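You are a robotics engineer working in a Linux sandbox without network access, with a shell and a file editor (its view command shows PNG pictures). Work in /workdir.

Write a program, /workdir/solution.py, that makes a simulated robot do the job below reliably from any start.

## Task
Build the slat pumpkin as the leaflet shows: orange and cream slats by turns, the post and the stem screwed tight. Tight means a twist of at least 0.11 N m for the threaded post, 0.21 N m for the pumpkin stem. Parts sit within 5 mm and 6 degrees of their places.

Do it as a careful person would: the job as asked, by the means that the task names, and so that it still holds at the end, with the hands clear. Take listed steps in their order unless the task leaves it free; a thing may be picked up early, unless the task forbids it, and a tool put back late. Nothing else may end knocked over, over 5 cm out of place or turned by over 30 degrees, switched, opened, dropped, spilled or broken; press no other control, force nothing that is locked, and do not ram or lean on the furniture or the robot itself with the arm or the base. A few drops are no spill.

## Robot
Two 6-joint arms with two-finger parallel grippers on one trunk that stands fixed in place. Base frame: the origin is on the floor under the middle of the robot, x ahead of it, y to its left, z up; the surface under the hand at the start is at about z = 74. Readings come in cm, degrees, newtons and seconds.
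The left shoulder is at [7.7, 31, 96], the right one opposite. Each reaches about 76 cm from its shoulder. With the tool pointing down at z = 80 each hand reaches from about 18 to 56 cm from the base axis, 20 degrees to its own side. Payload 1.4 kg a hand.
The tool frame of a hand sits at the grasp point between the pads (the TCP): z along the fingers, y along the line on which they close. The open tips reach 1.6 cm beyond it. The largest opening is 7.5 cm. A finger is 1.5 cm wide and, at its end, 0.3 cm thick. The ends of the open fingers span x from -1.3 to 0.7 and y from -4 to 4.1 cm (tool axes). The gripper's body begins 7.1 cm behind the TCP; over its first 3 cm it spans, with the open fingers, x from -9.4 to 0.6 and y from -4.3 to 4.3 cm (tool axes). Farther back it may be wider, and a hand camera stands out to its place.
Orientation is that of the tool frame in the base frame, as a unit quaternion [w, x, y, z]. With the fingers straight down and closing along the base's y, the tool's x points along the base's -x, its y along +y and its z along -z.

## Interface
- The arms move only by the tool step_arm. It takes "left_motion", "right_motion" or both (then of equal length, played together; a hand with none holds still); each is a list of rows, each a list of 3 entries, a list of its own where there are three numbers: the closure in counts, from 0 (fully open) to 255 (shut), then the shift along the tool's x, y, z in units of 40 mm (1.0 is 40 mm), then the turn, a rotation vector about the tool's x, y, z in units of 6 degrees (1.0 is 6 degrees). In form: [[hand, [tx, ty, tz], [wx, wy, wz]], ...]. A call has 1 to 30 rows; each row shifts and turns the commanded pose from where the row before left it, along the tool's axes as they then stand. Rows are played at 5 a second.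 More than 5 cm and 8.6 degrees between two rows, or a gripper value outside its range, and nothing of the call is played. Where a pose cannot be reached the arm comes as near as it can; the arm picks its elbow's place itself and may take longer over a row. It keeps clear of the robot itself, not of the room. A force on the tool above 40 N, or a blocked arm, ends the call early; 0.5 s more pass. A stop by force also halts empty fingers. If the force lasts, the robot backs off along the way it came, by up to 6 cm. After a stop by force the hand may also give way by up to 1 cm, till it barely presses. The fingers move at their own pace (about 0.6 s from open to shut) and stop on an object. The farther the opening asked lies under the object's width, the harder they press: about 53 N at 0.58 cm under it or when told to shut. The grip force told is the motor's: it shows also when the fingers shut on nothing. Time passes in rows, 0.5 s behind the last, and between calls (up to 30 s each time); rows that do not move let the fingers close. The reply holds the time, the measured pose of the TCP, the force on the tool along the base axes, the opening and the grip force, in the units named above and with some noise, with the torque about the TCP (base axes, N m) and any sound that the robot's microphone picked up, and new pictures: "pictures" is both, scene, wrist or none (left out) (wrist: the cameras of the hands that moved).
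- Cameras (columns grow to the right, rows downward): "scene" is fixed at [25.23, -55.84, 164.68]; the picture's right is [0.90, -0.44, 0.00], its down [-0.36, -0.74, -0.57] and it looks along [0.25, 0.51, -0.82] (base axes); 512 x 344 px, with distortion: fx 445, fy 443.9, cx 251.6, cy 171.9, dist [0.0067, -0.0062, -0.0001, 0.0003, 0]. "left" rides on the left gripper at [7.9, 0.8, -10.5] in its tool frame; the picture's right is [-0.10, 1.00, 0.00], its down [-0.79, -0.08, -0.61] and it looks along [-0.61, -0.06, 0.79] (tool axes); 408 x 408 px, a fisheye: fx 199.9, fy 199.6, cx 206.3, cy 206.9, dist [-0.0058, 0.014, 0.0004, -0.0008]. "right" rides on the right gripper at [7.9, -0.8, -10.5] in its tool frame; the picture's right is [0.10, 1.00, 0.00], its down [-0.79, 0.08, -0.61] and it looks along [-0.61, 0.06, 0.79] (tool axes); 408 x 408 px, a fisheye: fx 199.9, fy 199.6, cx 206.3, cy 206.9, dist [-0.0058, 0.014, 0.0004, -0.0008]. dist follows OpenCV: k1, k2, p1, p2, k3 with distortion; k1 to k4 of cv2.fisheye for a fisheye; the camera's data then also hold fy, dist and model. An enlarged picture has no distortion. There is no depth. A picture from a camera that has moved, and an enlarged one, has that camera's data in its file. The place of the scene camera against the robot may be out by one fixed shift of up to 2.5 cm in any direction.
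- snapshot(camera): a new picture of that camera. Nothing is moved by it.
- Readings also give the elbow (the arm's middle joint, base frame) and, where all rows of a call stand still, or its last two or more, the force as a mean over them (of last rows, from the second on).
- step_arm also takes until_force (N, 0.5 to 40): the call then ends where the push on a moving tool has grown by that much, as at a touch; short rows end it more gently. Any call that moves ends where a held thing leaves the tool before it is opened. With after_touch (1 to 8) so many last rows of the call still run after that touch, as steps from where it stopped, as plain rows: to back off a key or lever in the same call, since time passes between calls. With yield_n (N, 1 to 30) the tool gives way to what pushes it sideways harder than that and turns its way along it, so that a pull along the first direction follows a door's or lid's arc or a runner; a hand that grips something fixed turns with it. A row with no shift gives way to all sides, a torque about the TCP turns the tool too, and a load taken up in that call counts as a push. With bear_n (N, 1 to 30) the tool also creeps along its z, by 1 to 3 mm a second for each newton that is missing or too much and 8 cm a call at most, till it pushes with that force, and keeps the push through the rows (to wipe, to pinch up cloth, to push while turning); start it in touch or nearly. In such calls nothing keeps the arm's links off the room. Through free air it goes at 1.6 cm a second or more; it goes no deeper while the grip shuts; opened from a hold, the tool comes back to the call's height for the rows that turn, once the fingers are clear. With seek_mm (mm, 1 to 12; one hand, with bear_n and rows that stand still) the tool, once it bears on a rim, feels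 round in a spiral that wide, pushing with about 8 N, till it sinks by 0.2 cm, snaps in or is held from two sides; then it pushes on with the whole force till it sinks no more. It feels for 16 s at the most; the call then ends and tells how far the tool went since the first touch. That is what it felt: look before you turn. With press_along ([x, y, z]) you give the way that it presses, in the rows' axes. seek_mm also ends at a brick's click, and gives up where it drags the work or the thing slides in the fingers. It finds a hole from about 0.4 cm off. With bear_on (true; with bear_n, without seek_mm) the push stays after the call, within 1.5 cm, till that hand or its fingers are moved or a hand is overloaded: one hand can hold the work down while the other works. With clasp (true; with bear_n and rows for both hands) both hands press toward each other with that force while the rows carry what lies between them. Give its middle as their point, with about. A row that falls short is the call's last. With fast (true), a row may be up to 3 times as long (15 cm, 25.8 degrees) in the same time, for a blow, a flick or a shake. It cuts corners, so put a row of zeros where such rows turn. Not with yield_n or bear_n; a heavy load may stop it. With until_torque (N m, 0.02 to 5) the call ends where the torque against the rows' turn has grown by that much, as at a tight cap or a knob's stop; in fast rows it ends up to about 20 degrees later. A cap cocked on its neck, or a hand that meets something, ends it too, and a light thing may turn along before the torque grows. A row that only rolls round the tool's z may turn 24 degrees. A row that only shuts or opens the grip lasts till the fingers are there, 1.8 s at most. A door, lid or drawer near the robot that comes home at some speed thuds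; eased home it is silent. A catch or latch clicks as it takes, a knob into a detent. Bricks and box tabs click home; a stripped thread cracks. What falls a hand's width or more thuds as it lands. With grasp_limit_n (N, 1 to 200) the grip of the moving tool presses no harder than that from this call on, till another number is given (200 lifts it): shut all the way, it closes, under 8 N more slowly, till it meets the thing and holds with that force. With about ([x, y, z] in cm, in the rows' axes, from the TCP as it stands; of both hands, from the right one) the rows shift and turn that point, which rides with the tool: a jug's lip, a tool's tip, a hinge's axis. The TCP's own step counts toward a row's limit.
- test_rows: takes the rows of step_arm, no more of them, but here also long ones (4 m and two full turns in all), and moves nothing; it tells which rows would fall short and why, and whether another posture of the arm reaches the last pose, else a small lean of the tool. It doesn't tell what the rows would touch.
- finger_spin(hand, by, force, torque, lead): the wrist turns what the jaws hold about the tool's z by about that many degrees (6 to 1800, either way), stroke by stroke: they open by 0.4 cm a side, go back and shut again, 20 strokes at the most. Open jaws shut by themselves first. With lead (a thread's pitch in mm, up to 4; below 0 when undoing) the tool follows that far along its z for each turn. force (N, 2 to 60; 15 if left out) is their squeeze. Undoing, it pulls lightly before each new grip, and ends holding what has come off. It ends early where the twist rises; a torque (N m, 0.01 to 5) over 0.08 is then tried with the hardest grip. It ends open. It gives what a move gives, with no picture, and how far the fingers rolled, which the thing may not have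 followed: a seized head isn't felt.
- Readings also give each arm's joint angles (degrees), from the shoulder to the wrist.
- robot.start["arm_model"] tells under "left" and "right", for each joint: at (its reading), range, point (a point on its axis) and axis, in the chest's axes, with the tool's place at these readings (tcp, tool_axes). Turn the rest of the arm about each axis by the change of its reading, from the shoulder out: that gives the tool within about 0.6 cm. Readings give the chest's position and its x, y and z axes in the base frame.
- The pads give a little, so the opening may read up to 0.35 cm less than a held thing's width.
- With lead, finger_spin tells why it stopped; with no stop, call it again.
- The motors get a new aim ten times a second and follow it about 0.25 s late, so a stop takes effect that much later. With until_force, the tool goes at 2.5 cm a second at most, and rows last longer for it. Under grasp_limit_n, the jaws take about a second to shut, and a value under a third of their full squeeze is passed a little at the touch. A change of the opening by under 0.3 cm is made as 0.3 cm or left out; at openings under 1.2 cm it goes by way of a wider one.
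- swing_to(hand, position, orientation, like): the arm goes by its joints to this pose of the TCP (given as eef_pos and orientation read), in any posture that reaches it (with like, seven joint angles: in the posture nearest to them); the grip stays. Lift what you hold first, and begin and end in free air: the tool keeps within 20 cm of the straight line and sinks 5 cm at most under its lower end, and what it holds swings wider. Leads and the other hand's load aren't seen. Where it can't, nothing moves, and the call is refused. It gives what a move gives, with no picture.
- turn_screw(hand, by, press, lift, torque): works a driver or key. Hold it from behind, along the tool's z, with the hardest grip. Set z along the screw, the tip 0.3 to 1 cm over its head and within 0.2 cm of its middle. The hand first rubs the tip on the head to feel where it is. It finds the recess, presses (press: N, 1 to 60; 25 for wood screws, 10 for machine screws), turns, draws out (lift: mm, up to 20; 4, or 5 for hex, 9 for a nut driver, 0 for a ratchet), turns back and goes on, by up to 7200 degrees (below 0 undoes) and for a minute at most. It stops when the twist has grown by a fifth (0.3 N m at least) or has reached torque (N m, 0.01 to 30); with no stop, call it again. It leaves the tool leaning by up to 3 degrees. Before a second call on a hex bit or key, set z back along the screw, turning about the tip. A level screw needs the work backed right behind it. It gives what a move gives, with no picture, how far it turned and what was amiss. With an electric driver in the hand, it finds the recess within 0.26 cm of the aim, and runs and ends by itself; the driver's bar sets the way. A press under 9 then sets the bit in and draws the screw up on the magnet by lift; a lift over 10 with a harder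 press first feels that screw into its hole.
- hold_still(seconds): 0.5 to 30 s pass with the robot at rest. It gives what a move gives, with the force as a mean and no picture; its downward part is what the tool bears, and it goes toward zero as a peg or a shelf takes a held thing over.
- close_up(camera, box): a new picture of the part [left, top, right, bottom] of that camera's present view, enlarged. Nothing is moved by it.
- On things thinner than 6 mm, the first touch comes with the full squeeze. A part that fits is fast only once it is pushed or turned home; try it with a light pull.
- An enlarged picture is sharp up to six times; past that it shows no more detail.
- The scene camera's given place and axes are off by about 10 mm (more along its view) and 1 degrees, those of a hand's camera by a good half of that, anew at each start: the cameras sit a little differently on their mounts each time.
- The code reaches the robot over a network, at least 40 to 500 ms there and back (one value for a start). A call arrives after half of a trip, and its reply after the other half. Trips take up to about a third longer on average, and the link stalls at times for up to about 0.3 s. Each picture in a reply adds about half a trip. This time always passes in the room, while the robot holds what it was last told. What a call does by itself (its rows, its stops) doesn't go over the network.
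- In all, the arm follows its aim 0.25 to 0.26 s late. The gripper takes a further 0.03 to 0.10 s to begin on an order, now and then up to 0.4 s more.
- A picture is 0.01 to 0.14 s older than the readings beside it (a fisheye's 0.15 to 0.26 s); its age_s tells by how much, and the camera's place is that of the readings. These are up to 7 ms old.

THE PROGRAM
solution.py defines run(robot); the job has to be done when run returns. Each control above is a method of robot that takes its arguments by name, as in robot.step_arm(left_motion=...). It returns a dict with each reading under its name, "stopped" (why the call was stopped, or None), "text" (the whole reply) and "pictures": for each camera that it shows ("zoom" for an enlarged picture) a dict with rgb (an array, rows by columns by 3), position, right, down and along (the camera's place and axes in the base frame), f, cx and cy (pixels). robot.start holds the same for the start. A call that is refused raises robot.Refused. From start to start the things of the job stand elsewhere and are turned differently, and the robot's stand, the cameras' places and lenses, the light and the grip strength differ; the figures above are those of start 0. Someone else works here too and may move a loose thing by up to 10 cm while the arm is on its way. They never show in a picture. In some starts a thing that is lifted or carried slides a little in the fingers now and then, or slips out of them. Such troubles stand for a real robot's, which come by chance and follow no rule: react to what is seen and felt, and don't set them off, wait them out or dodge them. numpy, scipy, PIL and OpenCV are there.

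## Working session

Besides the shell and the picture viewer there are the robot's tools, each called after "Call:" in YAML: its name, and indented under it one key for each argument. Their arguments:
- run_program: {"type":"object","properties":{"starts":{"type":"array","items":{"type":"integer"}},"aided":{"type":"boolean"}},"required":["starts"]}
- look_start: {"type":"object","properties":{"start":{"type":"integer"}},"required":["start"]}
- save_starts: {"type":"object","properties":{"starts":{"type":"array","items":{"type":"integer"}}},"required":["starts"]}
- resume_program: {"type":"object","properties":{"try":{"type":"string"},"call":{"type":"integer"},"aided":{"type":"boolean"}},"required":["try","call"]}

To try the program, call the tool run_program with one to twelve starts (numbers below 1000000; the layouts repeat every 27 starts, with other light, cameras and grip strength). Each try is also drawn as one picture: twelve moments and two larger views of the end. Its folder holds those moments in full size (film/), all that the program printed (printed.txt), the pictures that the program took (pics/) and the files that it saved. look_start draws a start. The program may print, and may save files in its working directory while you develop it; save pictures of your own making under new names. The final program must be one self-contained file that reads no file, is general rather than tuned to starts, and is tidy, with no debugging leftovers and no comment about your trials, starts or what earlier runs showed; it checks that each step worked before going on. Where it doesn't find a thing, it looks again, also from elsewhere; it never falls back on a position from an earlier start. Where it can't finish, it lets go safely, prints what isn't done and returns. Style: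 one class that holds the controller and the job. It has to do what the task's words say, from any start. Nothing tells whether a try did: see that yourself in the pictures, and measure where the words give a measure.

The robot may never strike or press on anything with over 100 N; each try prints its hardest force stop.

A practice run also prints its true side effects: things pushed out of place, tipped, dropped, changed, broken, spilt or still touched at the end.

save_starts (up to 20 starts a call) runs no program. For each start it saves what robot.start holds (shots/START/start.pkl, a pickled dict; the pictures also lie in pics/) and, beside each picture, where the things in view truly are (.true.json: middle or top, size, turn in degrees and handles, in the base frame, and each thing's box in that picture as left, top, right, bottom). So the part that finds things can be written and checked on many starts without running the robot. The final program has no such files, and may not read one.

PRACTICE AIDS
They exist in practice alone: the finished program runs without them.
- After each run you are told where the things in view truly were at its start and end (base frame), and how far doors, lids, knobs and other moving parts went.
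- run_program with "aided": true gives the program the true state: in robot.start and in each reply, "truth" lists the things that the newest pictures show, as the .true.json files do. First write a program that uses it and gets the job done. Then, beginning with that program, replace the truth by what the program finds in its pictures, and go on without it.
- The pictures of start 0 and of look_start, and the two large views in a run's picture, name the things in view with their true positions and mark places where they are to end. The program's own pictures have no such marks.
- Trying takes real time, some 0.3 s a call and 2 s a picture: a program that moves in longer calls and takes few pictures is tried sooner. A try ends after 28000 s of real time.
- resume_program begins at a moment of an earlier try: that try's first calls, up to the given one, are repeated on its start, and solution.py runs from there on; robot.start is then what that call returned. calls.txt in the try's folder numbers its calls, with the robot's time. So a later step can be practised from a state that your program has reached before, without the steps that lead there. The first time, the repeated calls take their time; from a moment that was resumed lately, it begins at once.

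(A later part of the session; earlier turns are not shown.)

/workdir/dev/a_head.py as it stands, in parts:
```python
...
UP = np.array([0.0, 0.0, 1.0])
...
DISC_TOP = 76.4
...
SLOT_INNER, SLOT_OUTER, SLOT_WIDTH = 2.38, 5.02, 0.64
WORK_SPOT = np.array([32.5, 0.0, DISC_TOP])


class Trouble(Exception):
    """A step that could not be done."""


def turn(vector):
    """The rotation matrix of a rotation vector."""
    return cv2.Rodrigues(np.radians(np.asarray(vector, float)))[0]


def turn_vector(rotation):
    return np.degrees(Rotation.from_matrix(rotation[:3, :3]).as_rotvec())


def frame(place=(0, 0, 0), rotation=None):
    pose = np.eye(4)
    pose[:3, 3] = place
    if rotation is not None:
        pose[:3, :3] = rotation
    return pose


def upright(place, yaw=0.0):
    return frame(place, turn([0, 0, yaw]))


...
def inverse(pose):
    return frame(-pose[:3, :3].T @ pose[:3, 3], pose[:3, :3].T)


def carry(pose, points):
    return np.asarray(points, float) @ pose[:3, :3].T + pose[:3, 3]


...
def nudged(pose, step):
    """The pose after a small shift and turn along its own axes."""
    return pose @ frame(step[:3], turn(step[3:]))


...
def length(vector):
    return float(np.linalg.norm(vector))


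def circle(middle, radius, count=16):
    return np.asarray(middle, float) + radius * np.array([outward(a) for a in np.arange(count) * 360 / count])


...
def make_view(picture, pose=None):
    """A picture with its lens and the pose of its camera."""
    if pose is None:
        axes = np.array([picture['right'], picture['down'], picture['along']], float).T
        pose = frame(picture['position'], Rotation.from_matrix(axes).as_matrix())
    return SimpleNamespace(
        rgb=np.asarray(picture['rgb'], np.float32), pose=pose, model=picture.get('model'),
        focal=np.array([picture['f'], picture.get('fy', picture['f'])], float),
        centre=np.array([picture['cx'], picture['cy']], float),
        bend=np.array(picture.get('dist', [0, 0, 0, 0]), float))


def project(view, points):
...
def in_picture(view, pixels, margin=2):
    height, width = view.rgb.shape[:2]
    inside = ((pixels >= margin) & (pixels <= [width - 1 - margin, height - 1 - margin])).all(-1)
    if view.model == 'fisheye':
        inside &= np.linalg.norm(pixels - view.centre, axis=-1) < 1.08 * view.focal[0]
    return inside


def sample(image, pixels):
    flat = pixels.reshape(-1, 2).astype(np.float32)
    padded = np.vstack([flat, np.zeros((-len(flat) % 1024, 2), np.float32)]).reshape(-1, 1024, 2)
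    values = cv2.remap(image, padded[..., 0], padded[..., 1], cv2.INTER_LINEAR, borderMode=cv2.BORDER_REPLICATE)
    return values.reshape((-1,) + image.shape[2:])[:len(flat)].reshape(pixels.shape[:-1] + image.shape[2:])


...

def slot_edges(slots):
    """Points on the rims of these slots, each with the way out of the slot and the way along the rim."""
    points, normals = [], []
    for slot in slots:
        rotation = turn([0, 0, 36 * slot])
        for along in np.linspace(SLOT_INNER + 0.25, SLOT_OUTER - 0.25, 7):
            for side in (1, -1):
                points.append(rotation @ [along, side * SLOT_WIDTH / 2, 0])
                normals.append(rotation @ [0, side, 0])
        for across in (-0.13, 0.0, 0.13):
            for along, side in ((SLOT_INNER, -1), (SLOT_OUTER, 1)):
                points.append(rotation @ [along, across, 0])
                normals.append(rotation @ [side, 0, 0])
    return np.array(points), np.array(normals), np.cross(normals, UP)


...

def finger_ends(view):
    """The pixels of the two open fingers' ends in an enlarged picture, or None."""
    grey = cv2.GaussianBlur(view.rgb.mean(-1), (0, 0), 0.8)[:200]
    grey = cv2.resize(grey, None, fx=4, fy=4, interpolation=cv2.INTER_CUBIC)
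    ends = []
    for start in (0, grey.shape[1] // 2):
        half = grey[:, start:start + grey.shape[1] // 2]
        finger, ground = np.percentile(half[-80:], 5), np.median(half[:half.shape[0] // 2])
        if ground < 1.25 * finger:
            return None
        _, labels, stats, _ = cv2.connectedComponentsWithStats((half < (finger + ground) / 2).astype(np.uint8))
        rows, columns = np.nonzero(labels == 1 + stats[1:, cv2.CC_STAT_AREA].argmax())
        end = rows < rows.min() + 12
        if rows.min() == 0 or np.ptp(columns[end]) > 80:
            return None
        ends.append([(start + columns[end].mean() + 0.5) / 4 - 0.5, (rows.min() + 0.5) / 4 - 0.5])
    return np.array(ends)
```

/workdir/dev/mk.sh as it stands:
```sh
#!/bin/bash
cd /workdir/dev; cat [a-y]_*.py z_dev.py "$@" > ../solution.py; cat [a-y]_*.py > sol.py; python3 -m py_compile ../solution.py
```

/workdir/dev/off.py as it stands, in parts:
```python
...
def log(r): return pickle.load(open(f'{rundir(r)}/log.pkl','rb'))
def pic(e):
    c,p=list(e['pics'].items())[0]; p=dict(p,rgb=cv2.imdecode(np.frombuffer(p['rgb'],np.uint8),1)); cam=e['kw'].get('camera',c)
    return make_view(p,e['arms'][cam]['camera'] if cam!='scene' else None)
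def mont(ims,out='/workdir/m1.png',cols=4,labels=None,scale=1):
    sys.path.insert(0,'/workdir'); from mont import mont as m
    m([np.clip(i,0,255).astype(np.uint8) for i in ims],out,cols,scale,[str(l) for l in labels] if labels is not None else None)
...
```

View /workdir/m1.png

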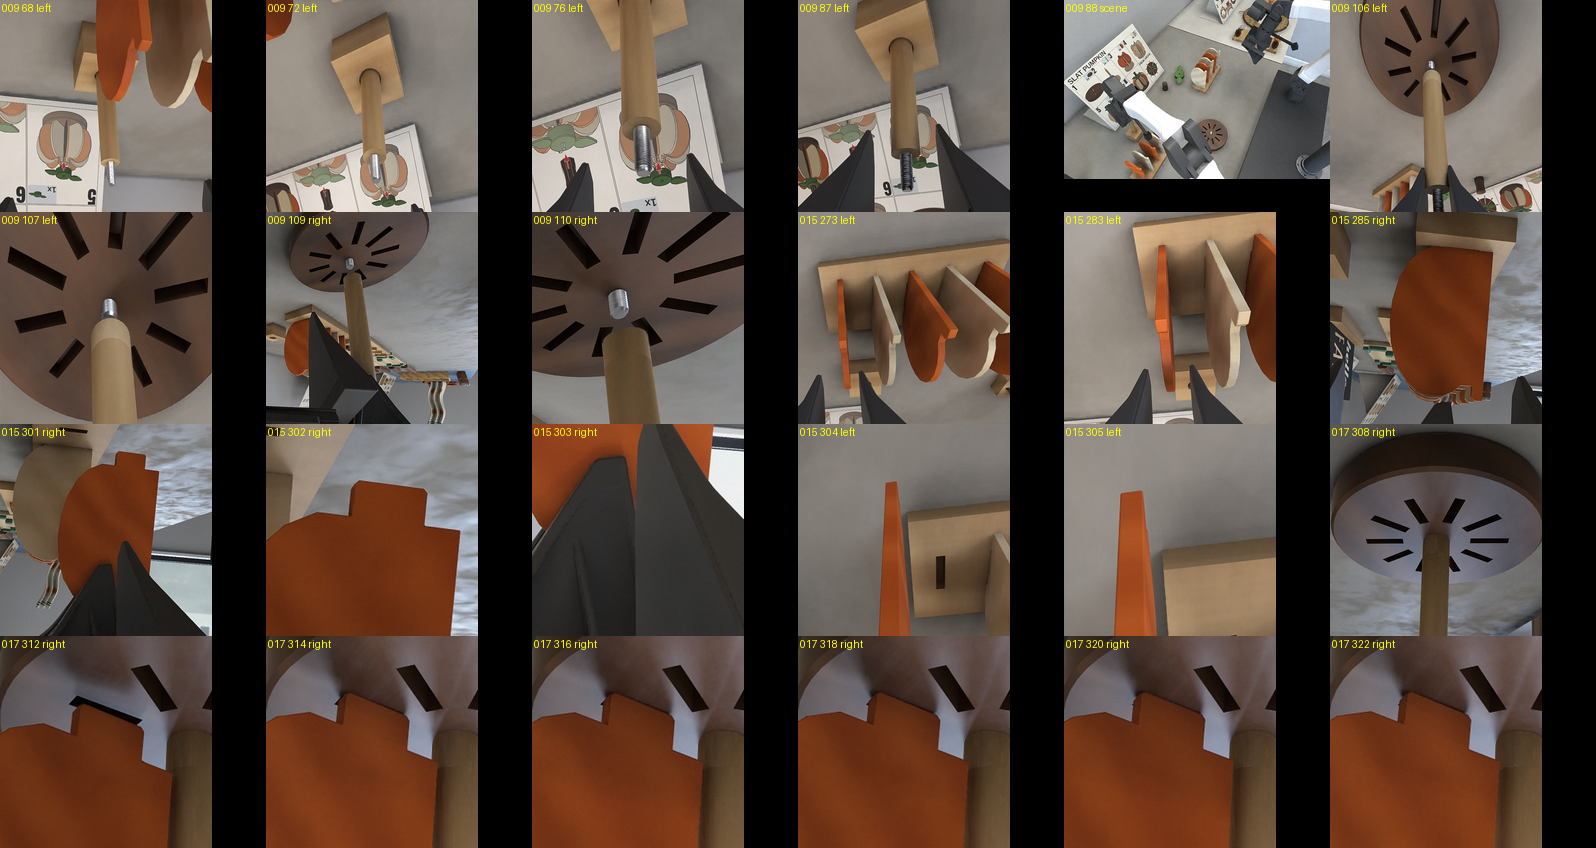

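```bash
cd /workdir/dev; python3 - <<'EOF'
s=open('a_head.py').read()
s=s.replace('''class Trouble(Exception):
    """A step that could not be done."""


''','')
i=s.index('def slot_edges'); j=s.index('def finger_ends')
new='''def prism(corners, low, high, spacing=0.45, pose=np.eye(4)):
    """The edges of an upright prism: a row for each point on them, with its place, the way along
    the edge and the normals of the two faces that meet there. The corners run counter-clockwise."""
    corners = np.array([[x, y, 0.0] for x, y, *_ in corners])
    sides = np.roll(corners, -1, 0) - corners
    normals = np.cross(sides, UP) / np.linalg.norm(sides, axis=1, keepdims=True)
    rows = []

    def edge(start, span, first, second, least=1):
        count = max(least, round(length(span) / spacing))
        rows.extend([start + span * (k + 0.5) / count, span / length(span), first, second] for k in range(count))

    for corner, side, normal, before in zip(corners, sides, normals, np.roll(normals, 1, 0)):
        edge(corner + high * UP, side, normal, UP)
        edge(corner + low * UP, side, normal, -UP)
        edge(corner + low * UP, (high - low) * UP, normal, before, 3)
    edges = np.array(rows) @ pose[:3, :3].T
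    edges[:, 0] += pose[:3, 3]
    return edges


def rod(radius, low, high, spacing=0.45):
    return prism(circle([0, 0, 0], radius, 24), low, high, spacing)


def slot_edges(slots):
    """The rims of these slots of the disc, in the form that prism gives."""
    rows = []
    for slot in slots:
        rims = [([along, side * SLOT_WIDTH / 2, 0], [0, side, 0])
                for along in np.linspace(SLOT_INNER + 0.25, SLOT_OUTER - 0.25, 7) for side in (1, -1)]
        rims += [([along, across, 0], [side, 0, 0])
                 for across in (-0.13, 0.0, 0.13) for along, side in ((SLOT_INNER, -1), (SLOT_OUTER, 1))]
        rows += [np.array([point, np.cross(way, UP), UP + 0.01 * np.array(way), -UP]) @ turn([0, 0, 36 * slot]).T
                 for point, way in rims]
    return np.array(rows)


def on_outline(edges, eye):
    """Which points of the edges lie on the thing's outline, seen from eye (in the thing's frame)."""
    rays = eye[..., None, :] - edges[:, 0]
    return (rays * edges[:, 2]).sum(-1) * (rays * edges[:, 3]).sum(-1) < 0


def tints(view):
    """Brightness, red against blue and green against both, on a scale that the light does not change."""
    red, green, blue = np.moveaxis(np.log(view.rgb + 14), -1, 0)
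    return np.dstack([(red + green + blue) / 3, 1.2 * (red - blue), 2.0 * green - red - blue])


def cover(view, points):
    """Notes that the picture shows nothing but some other thing within the hull of these points."""
    local = (points - view.pose[:3, 3]) @ view.pose[:3, 2]
    pixels = project(view, points[local > 0.5])
    if len(pixels) > 2:
        hull = cv2.convexHull(np.round(np.clip(pixels, -5000, 5000)).astype(np.int32))
        cv2.fillConvexPoly(view.hidden, hull, 1)
        cv2.polylines(view.hidden, [hull], True, 1, 5)


def in_sight(view, pixels, margin=3):
    columns, rows = np.moveaxis(np.clip(np.round(pixels), 0, np.array(view.hidden.shape[::-1]) - 1).astype(int), -1, 0)
    return in_picture(view, pixels, margin) & (view.hidden[rows, columns] == 0)


def outline_scores(view, edges, poses, blur):
    """For each pose, how well the thing's outline lies on edges of the picture (0 to 1)."""
    poses = np.asarray(poses)
    scale = view.focal[0] / np.median(np.linalg.norm(poses[:, :3, 3] - view.pose[:3, 3], axis=1))
    sigma = max(0.8, blur * scale)
    smooth = cv2.GaussianBlur(tints(view), (0, 0), sigma) * sigma * 2.5
    slopes = [np.gradient(smooth, axis=axis) for axis in (1, 0)]
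    scores = []
    for part in np.array_split(poses, 1 + len(poses) * len(edges) // 400000):
        eyes = np.einsum('mi,mij->mj', view.pose[:3, 3] - part[:, :3, 3], part[:, :3, :3])
        which, edge = np.nonzero(on_outline(edges, eyes))
        points, tangents = np.einsum('nij,nkj->kni', part[which, :3, :3], edges[edge, :2])
        points += part[which, :3, 3]
        pixels = project(view, points)
        along = (project(view, points + 0.01 * tangents) - pixels) * 100 / scale
        weight = np.linalg.norm(along, axis=1) + 1e-9
        x, y = (along / weight[:, None]).T[:, :, None]
        right, down = (sample(slope, pixels) for slope in slopes)
        step = np.linalg.norm(y * right - x * down, axis=1) - 1.5 * np.linalg.norm(x * right + y * down, axis=1)
        seen = weight * in_sight(view, pixels)
        total, whole = np.bincount(which, seen, len(part)), np.bincount(which, weight, len(part))
        scores.append(np.bincount(which, seen * np.tanh(np.maximum(step, 0) / 0.2), len(part))
                      / np.maximum(total, 0.35 * whole + 1e-9))
    return np.concatenate(scores)


def poses_about(pose, x=0.0, y=0.0, yaw=0.0, step=0.2, yaw_step=3.0):
    """Poses up to so far from this one along its own x and y and about its own z."""
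    def marks(reach, step):
        return np.arange(-round(reach / step), round(reach / step) + 1) * step
    poses = np.array([pose @ upright([0, 0, 0], angle) for angle in marks(yaw, yaw_step)])
    shifts = np.array([[a, b, 0] for a in marks(x, step) for b in marks(y, step)]) @ pose[:3, :3].T
    poses = np.repeat(poses[None], len(shifts), 0)
    poses[:, :, :3, 3] += shifts[:, None]
    return poses.reshape(-1, 4, 4)


def trace_edges(view, image, points, normals, tangents, reach):
    """Finds the nearest step in the image beside each point of an outline.

    A grey image has to grow brighter along the normal; in a colour image any step counts.
    Gives the pixels found, the outline's normals in the picture and the steps' heights.
    """
    pixels = project(view, points)
    along = project(view, points + 0.01 * tangents) - pixels
    along /= np.linalg.norm(along, axis=1, keepdims=True) + 1e-12
    across = np.c_[-along[:, 1], along[:, 0]]
    across *= np.where(((project(view, points + 0.01 * normals) - pixels) * across).sum(1) < 0, -1, 1)[:, None]
    marks = np.arange(-reach - 1, reach + 1.01, 0.5)
    spots = (pixels[:, None, None] + marks[None, :, None, None] * across[:, None, None]
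             + np.array([-1.0, 0.0, 1.0])[None, None, :, None] * along[:, None, None])
    profile = sample(image, spots).mean(2)
    steps = profile[:, 2:] - profile[:, :-2]
    if steps.ndim == 3:
        steps = np.linalg.norm(steps, axis=2)
    marks = marks[1:-1]
    peak = np.clip((steps * np.exp(-0.5 * (marks / (1.2 * reach)) ** 2)).argmax(1), 1, len(marks) - 2)
    before, height, after = (steps[np.arange(len(peak)), peak + k] for k in (-1, 0, 1))
    offset = marks[peak] + 0.5 * np.clip(0.5 * (before - after) / np.minimum(before - 2 * height + after, -1e-6), -1, 1)
    return pixels + offset[:, None] * across, across, np.maximum(height, 0)


def fit_outline(view, edges, guess, spread, reaches=(0.3, 0.2, 0.12, 0.12), dark=False):
    """Fits a thing's pose to the edges in a picture.

    spread tells how far the pose may be from the guess, as a shift along and a turn about the
    thing's own axes; dark, that the thing is darker than what lies around it. Gives the pose,
    the share of its outline that lies on an edge and the doubt left in each of the six ways.
    """
    spread = np.asarray(spread, float)
    image = cv2.GaussianBlur(view.rgb.mean(-1) if dark else view.rgb, (0, 0), 0.7)
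    change, share, information = np.zeros(6), 0.0, np.zeros((6, 6))
    for reach in reaches:
        pose = nudged(guess, change)
        outline = edges[on_outline(edges, carry(inverse(pose), view.pose[:3, 3]))]
        outline = outline[in_sight(view, project(view, carry(pose, outline[:, 0])), 5)]
        if len(outline) < 8:
            return pose, 0.0, spread
        points, placed = outline[:, 0], carry(pose, outline[:, 0])
        reach = max(2, round(reach * view.focal[0] / np.median(np.linalg.norm(placed - view.pose[:3, 3], axis=1))))
        normals, tangents = (outline[:, 2] + outline[:, 3]) @ pose[:3, :3].T, outline[:, 1] @ pose[:3, :3].T
        found, across, height = trace_edges(view, image, placed, normals, tangents, reach)
        trust = np.clip(height / (np.percentile(height, 60 if dark else 40) + 1e-6), 0, 1) ** 2

        def misses(step):
            return ((project(view, carry(nudged(guess, step), points)) - found) * across).sum(1)

        for _ in range(4):
            miss = misses(change)
            jacobian = np.array([(misses(change + 1e-3 * e) - miss) / 1e-3 for e in np.eye(6)]).T
            weight = trust / (1 + (miss / max(0.5, reach / 4)) ** 2)
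            information = jacobian.T @ (jacobian * weight[:, None]) + np.diag(spread ** -2)
            change = change - np.linalg.solve(information, jacobian.T @ (weight * miss) + change / spread ** 2)
        share = float(((np.abs(misses(change)) < max(1.0, reach / 4)) & (trust > 0.05)).mean())
    return nudged(guess, change), share, np.sqrt(np.diag(np.linalg.inv(information)))


'''
s=s[:i]+new+s[j:]
s=s.replace('''    return SimpleNamespace(
        rgb=np.asarray(picture['rgb'], np.float32), pose=pose, model=picture.get('model'),''','''    rgb = np.asarray(picture['rgb'], np.float32)
    return SimpleNamespace(
        rgb=rgb, hidden=np.zeros(rgb.shape[:2], np.uint8), pose=pose, model=picture.get('model'),''')
s=s.replace('''WORK_SPOT = np.array([32.5, 0.0, DISC_TOP])
''','''POST_RADIUS, POST_LENGTH, STUD_RADIUS = 0.95, 13.0, 0.4
LOWER_STUD, UPPER_STUD = 1.2, 2.3                           # how far they stand out of the disc and the post
RACK_TOP, RACK_PITCH = 76.0, 4.1
SLAT_CORNERS = [                                            # from the disc's axis and top, without the tab
    (1.12, 0.0), (6.32, 0.0), (7.32, 0.55), (8.17, 1.55), (8.82, 3.1), (9.22, 4.9), (9.32, 6.5), (9.17, 8.3),
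    (8.72, 9.7), (8.12, 10.8), (7.32, 11.7), (6.42, 12.3), (5.52, 12.55), (4.62, 12.45), (3.72, 12.1),
    (3.02, 11.6), (2.07, 11.6), (2.07, 12.65), (1.92, 12.8), (1.12, 12.8)]
TAB_CORNER = np.array([4.85, 0.0, -1.3])                    # the outer end of the tab's underside
WORK_SPOT = np.array([32.5, 0.0, DISC_TOP])
''')
s+='''

SLAT_EDGES = prism(SLAT_CORNERS, -0.3, 0.3, 0.6, frame(rotation=turn([90, 0, 0])))
POST_EDGES = np.vstack([rod(POST_RADIUS, 0, POST_LENGTH), rod(STUD_RADIUS, POST_LENGTH, POST_LENGTH + UPPER_STUD)])
'''
open('a_head.py','w').write(s)
s=open('b_core.py').read()
s=s.replace('Trouble','RuntimeError')
open('b_core.py','w').write(s)
EOF
cat > t20.py <<'EOF'
from off import *
import time
def overlay(view,edges,pose,col=(0,255,0),im=None):
    im=np.clip(view.rgb,0,255).astype(np.uint8).copy() if im is None else im
    o=edges[on_outline(edges,carry(inverse(pose),view.pose[:3,3]))]; px=project(view,carry(pose,o[:,0])); px=px[in_sight(view,px)]
    for u in px: cv2.circle(im,(int(round(u[0])),int(round(u[1]))),1,col,-1)
    return im
if __name__=='__main__':
    L={e['n']:e for e in log('015')}; ims=[]
    for n in (273,283):
        v=pic(L[n]); t0=time.time()
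        P=poses_about(upright([45,20,76]),6,14,0,0.25); sc=outline_scores(v,SLAT_EDGES,P,0.12); print(len(P),time.time()-t0)
        im=None
        for k in range(5):
            i=sc.argmax(); p,sh,db=fit_outline(v,SLAT_EDGES,P[i],[.5,.5,.15,.3,.3,2]); print(P[i][:3,3],sc[i].round(2),p[:3,3],turn_vector(p),sh,db); im=overlay(v,SLAT_EDGES,p,im=im)
            sc[np.abs(P[:,1,3]-P[i][1,3])<2]=0
        ims.append(im)
    L={e['n']:e for e in log('009')}
    for n in (68,72,76,87):
        v=pic(L[n]); E=POST_EDGES[POST_EDGES[:,0,2]>3.2]
        P=poses_about(upright([62,15,74.6]),6,6,0,0.25); sc=outline_scores(v,E,P,0.12); i=sc.argmax()
        p,sh,db=fit_outline(v,E,P[i],[.5,.5,.15,.5,.5,.01]); print(P[i][:3,3],sc[i].round(2),sc[np.abs(P[:,:2,3]-P[i][:2,3]).max(1)>2.5].max().round(2),p[:3,3],turn_vector(p),sh,db); ims.append(overlay(v,E,p))
    mont(ims,cols=3)
EOF
./mk.sh e14.py; python3 t20.py
```

```text
5537 0.23975253105163574
[45.25 12.5  76.  ] 0.83 [45.3  12.5  76.03] [ 0.18 -0.   -0.15] 0.7848101265822784 [0.05 0.02 0.07 0.1  0.29 0.17]
[45.25 20.5  76.  ] 0.79 [45.32 20.65 76.02] [0.04 0.08 0.12] 0.8734177215189873 [0.04 0.04 0.06 0.15 0.2  0.23]
[45.25 24.75 76.  ] 0.59 [45.36 24.79 76.02] [0.01 0.09 0.12] 0.6216216216216216 [0.05 0.08 0.06 0.2  0.19 0.4 ]
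[45.25 16.5  76.  ] 0.51 [45.28 16.56 76.03] [0.16 0.05 0.13] 0.8354430379746836 [0.1  0.05 0.1  0.13 0.25 0.25]
[45.25 28.75 76.  ] 0.44 [45.36 28.88 75.99] [-0.    0.01 -0.54] 0.6410256410256411 [0.04 0.08 0.08 0.28 0.28 0.46]
5537 0.22252321243286133
[45.5  20.75 76.  ] 0.84 [45.39 20.66 76.02] [-0.02  0.    0.01] 0.8648648648648649 [0.03 0.05 0.09 0.26 0.28 0.31]
[45.25 12.5  76.  ] 0.8 [45.35 12.51 76.05] [ 0.27 -0.06 -0.16] 0.8227848101265823 [0.03 0.02 0.05 0.08 0.27 0.12]
[45.25 16.5  76.  ] 0.53 [45.35 16.56 76.04] [0.12 0.04 0.07] 0.759493670886076 [0.04 0.03 0.05 0.11 0.19 0.2 ]
[40.75 14.5  76.  ] 0.28 [40.7  14.66 76.02] [-0.82  0.06 -3.23] 0.4222222222222222 [0.07 0.04 0.08 0.14 0.27 0.26]
[50.25 18.5  76.  ] 0.25 [50.32 18.54 75.95] [ 0.2   0.04 -0.14] 0.4788732394366197 [0.06 0.04 0.08 0.16 0.24 0.26]
[62.25 15.25 74.6 ] 0.6 0.44 [62.46 15.32 74.5 ] [ 0.38  0.2  -0.  ] 0.6777777777777778 [0.2  0.07 0.09 0.22 0.46 0.01]
[62.5  15.25 74.6 ] 0.55 0.44 [62.69 15.25 74.35] [ 0.3  -0.18  0.  ] 0.7111111111111111 [0.11 0.04 0.08 0.19 0.43 0.01]
[62.5  15.25 74.6 ] 0.61 0.44 [62.8  15.24 74.45] [ 0.51  0.17 -0.  ] 0.7415730337078652 [0.09 0.03 0.04 0.16 0.4  0.01]
[62.25 15.25 74.6 ] 0.67 0.39 [62.68 15.25 74.41] [0.48 0.01 0.  ] 0.6923076923076923 [0.1  0.04 0.03 0.18 0.44 0.01]
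```

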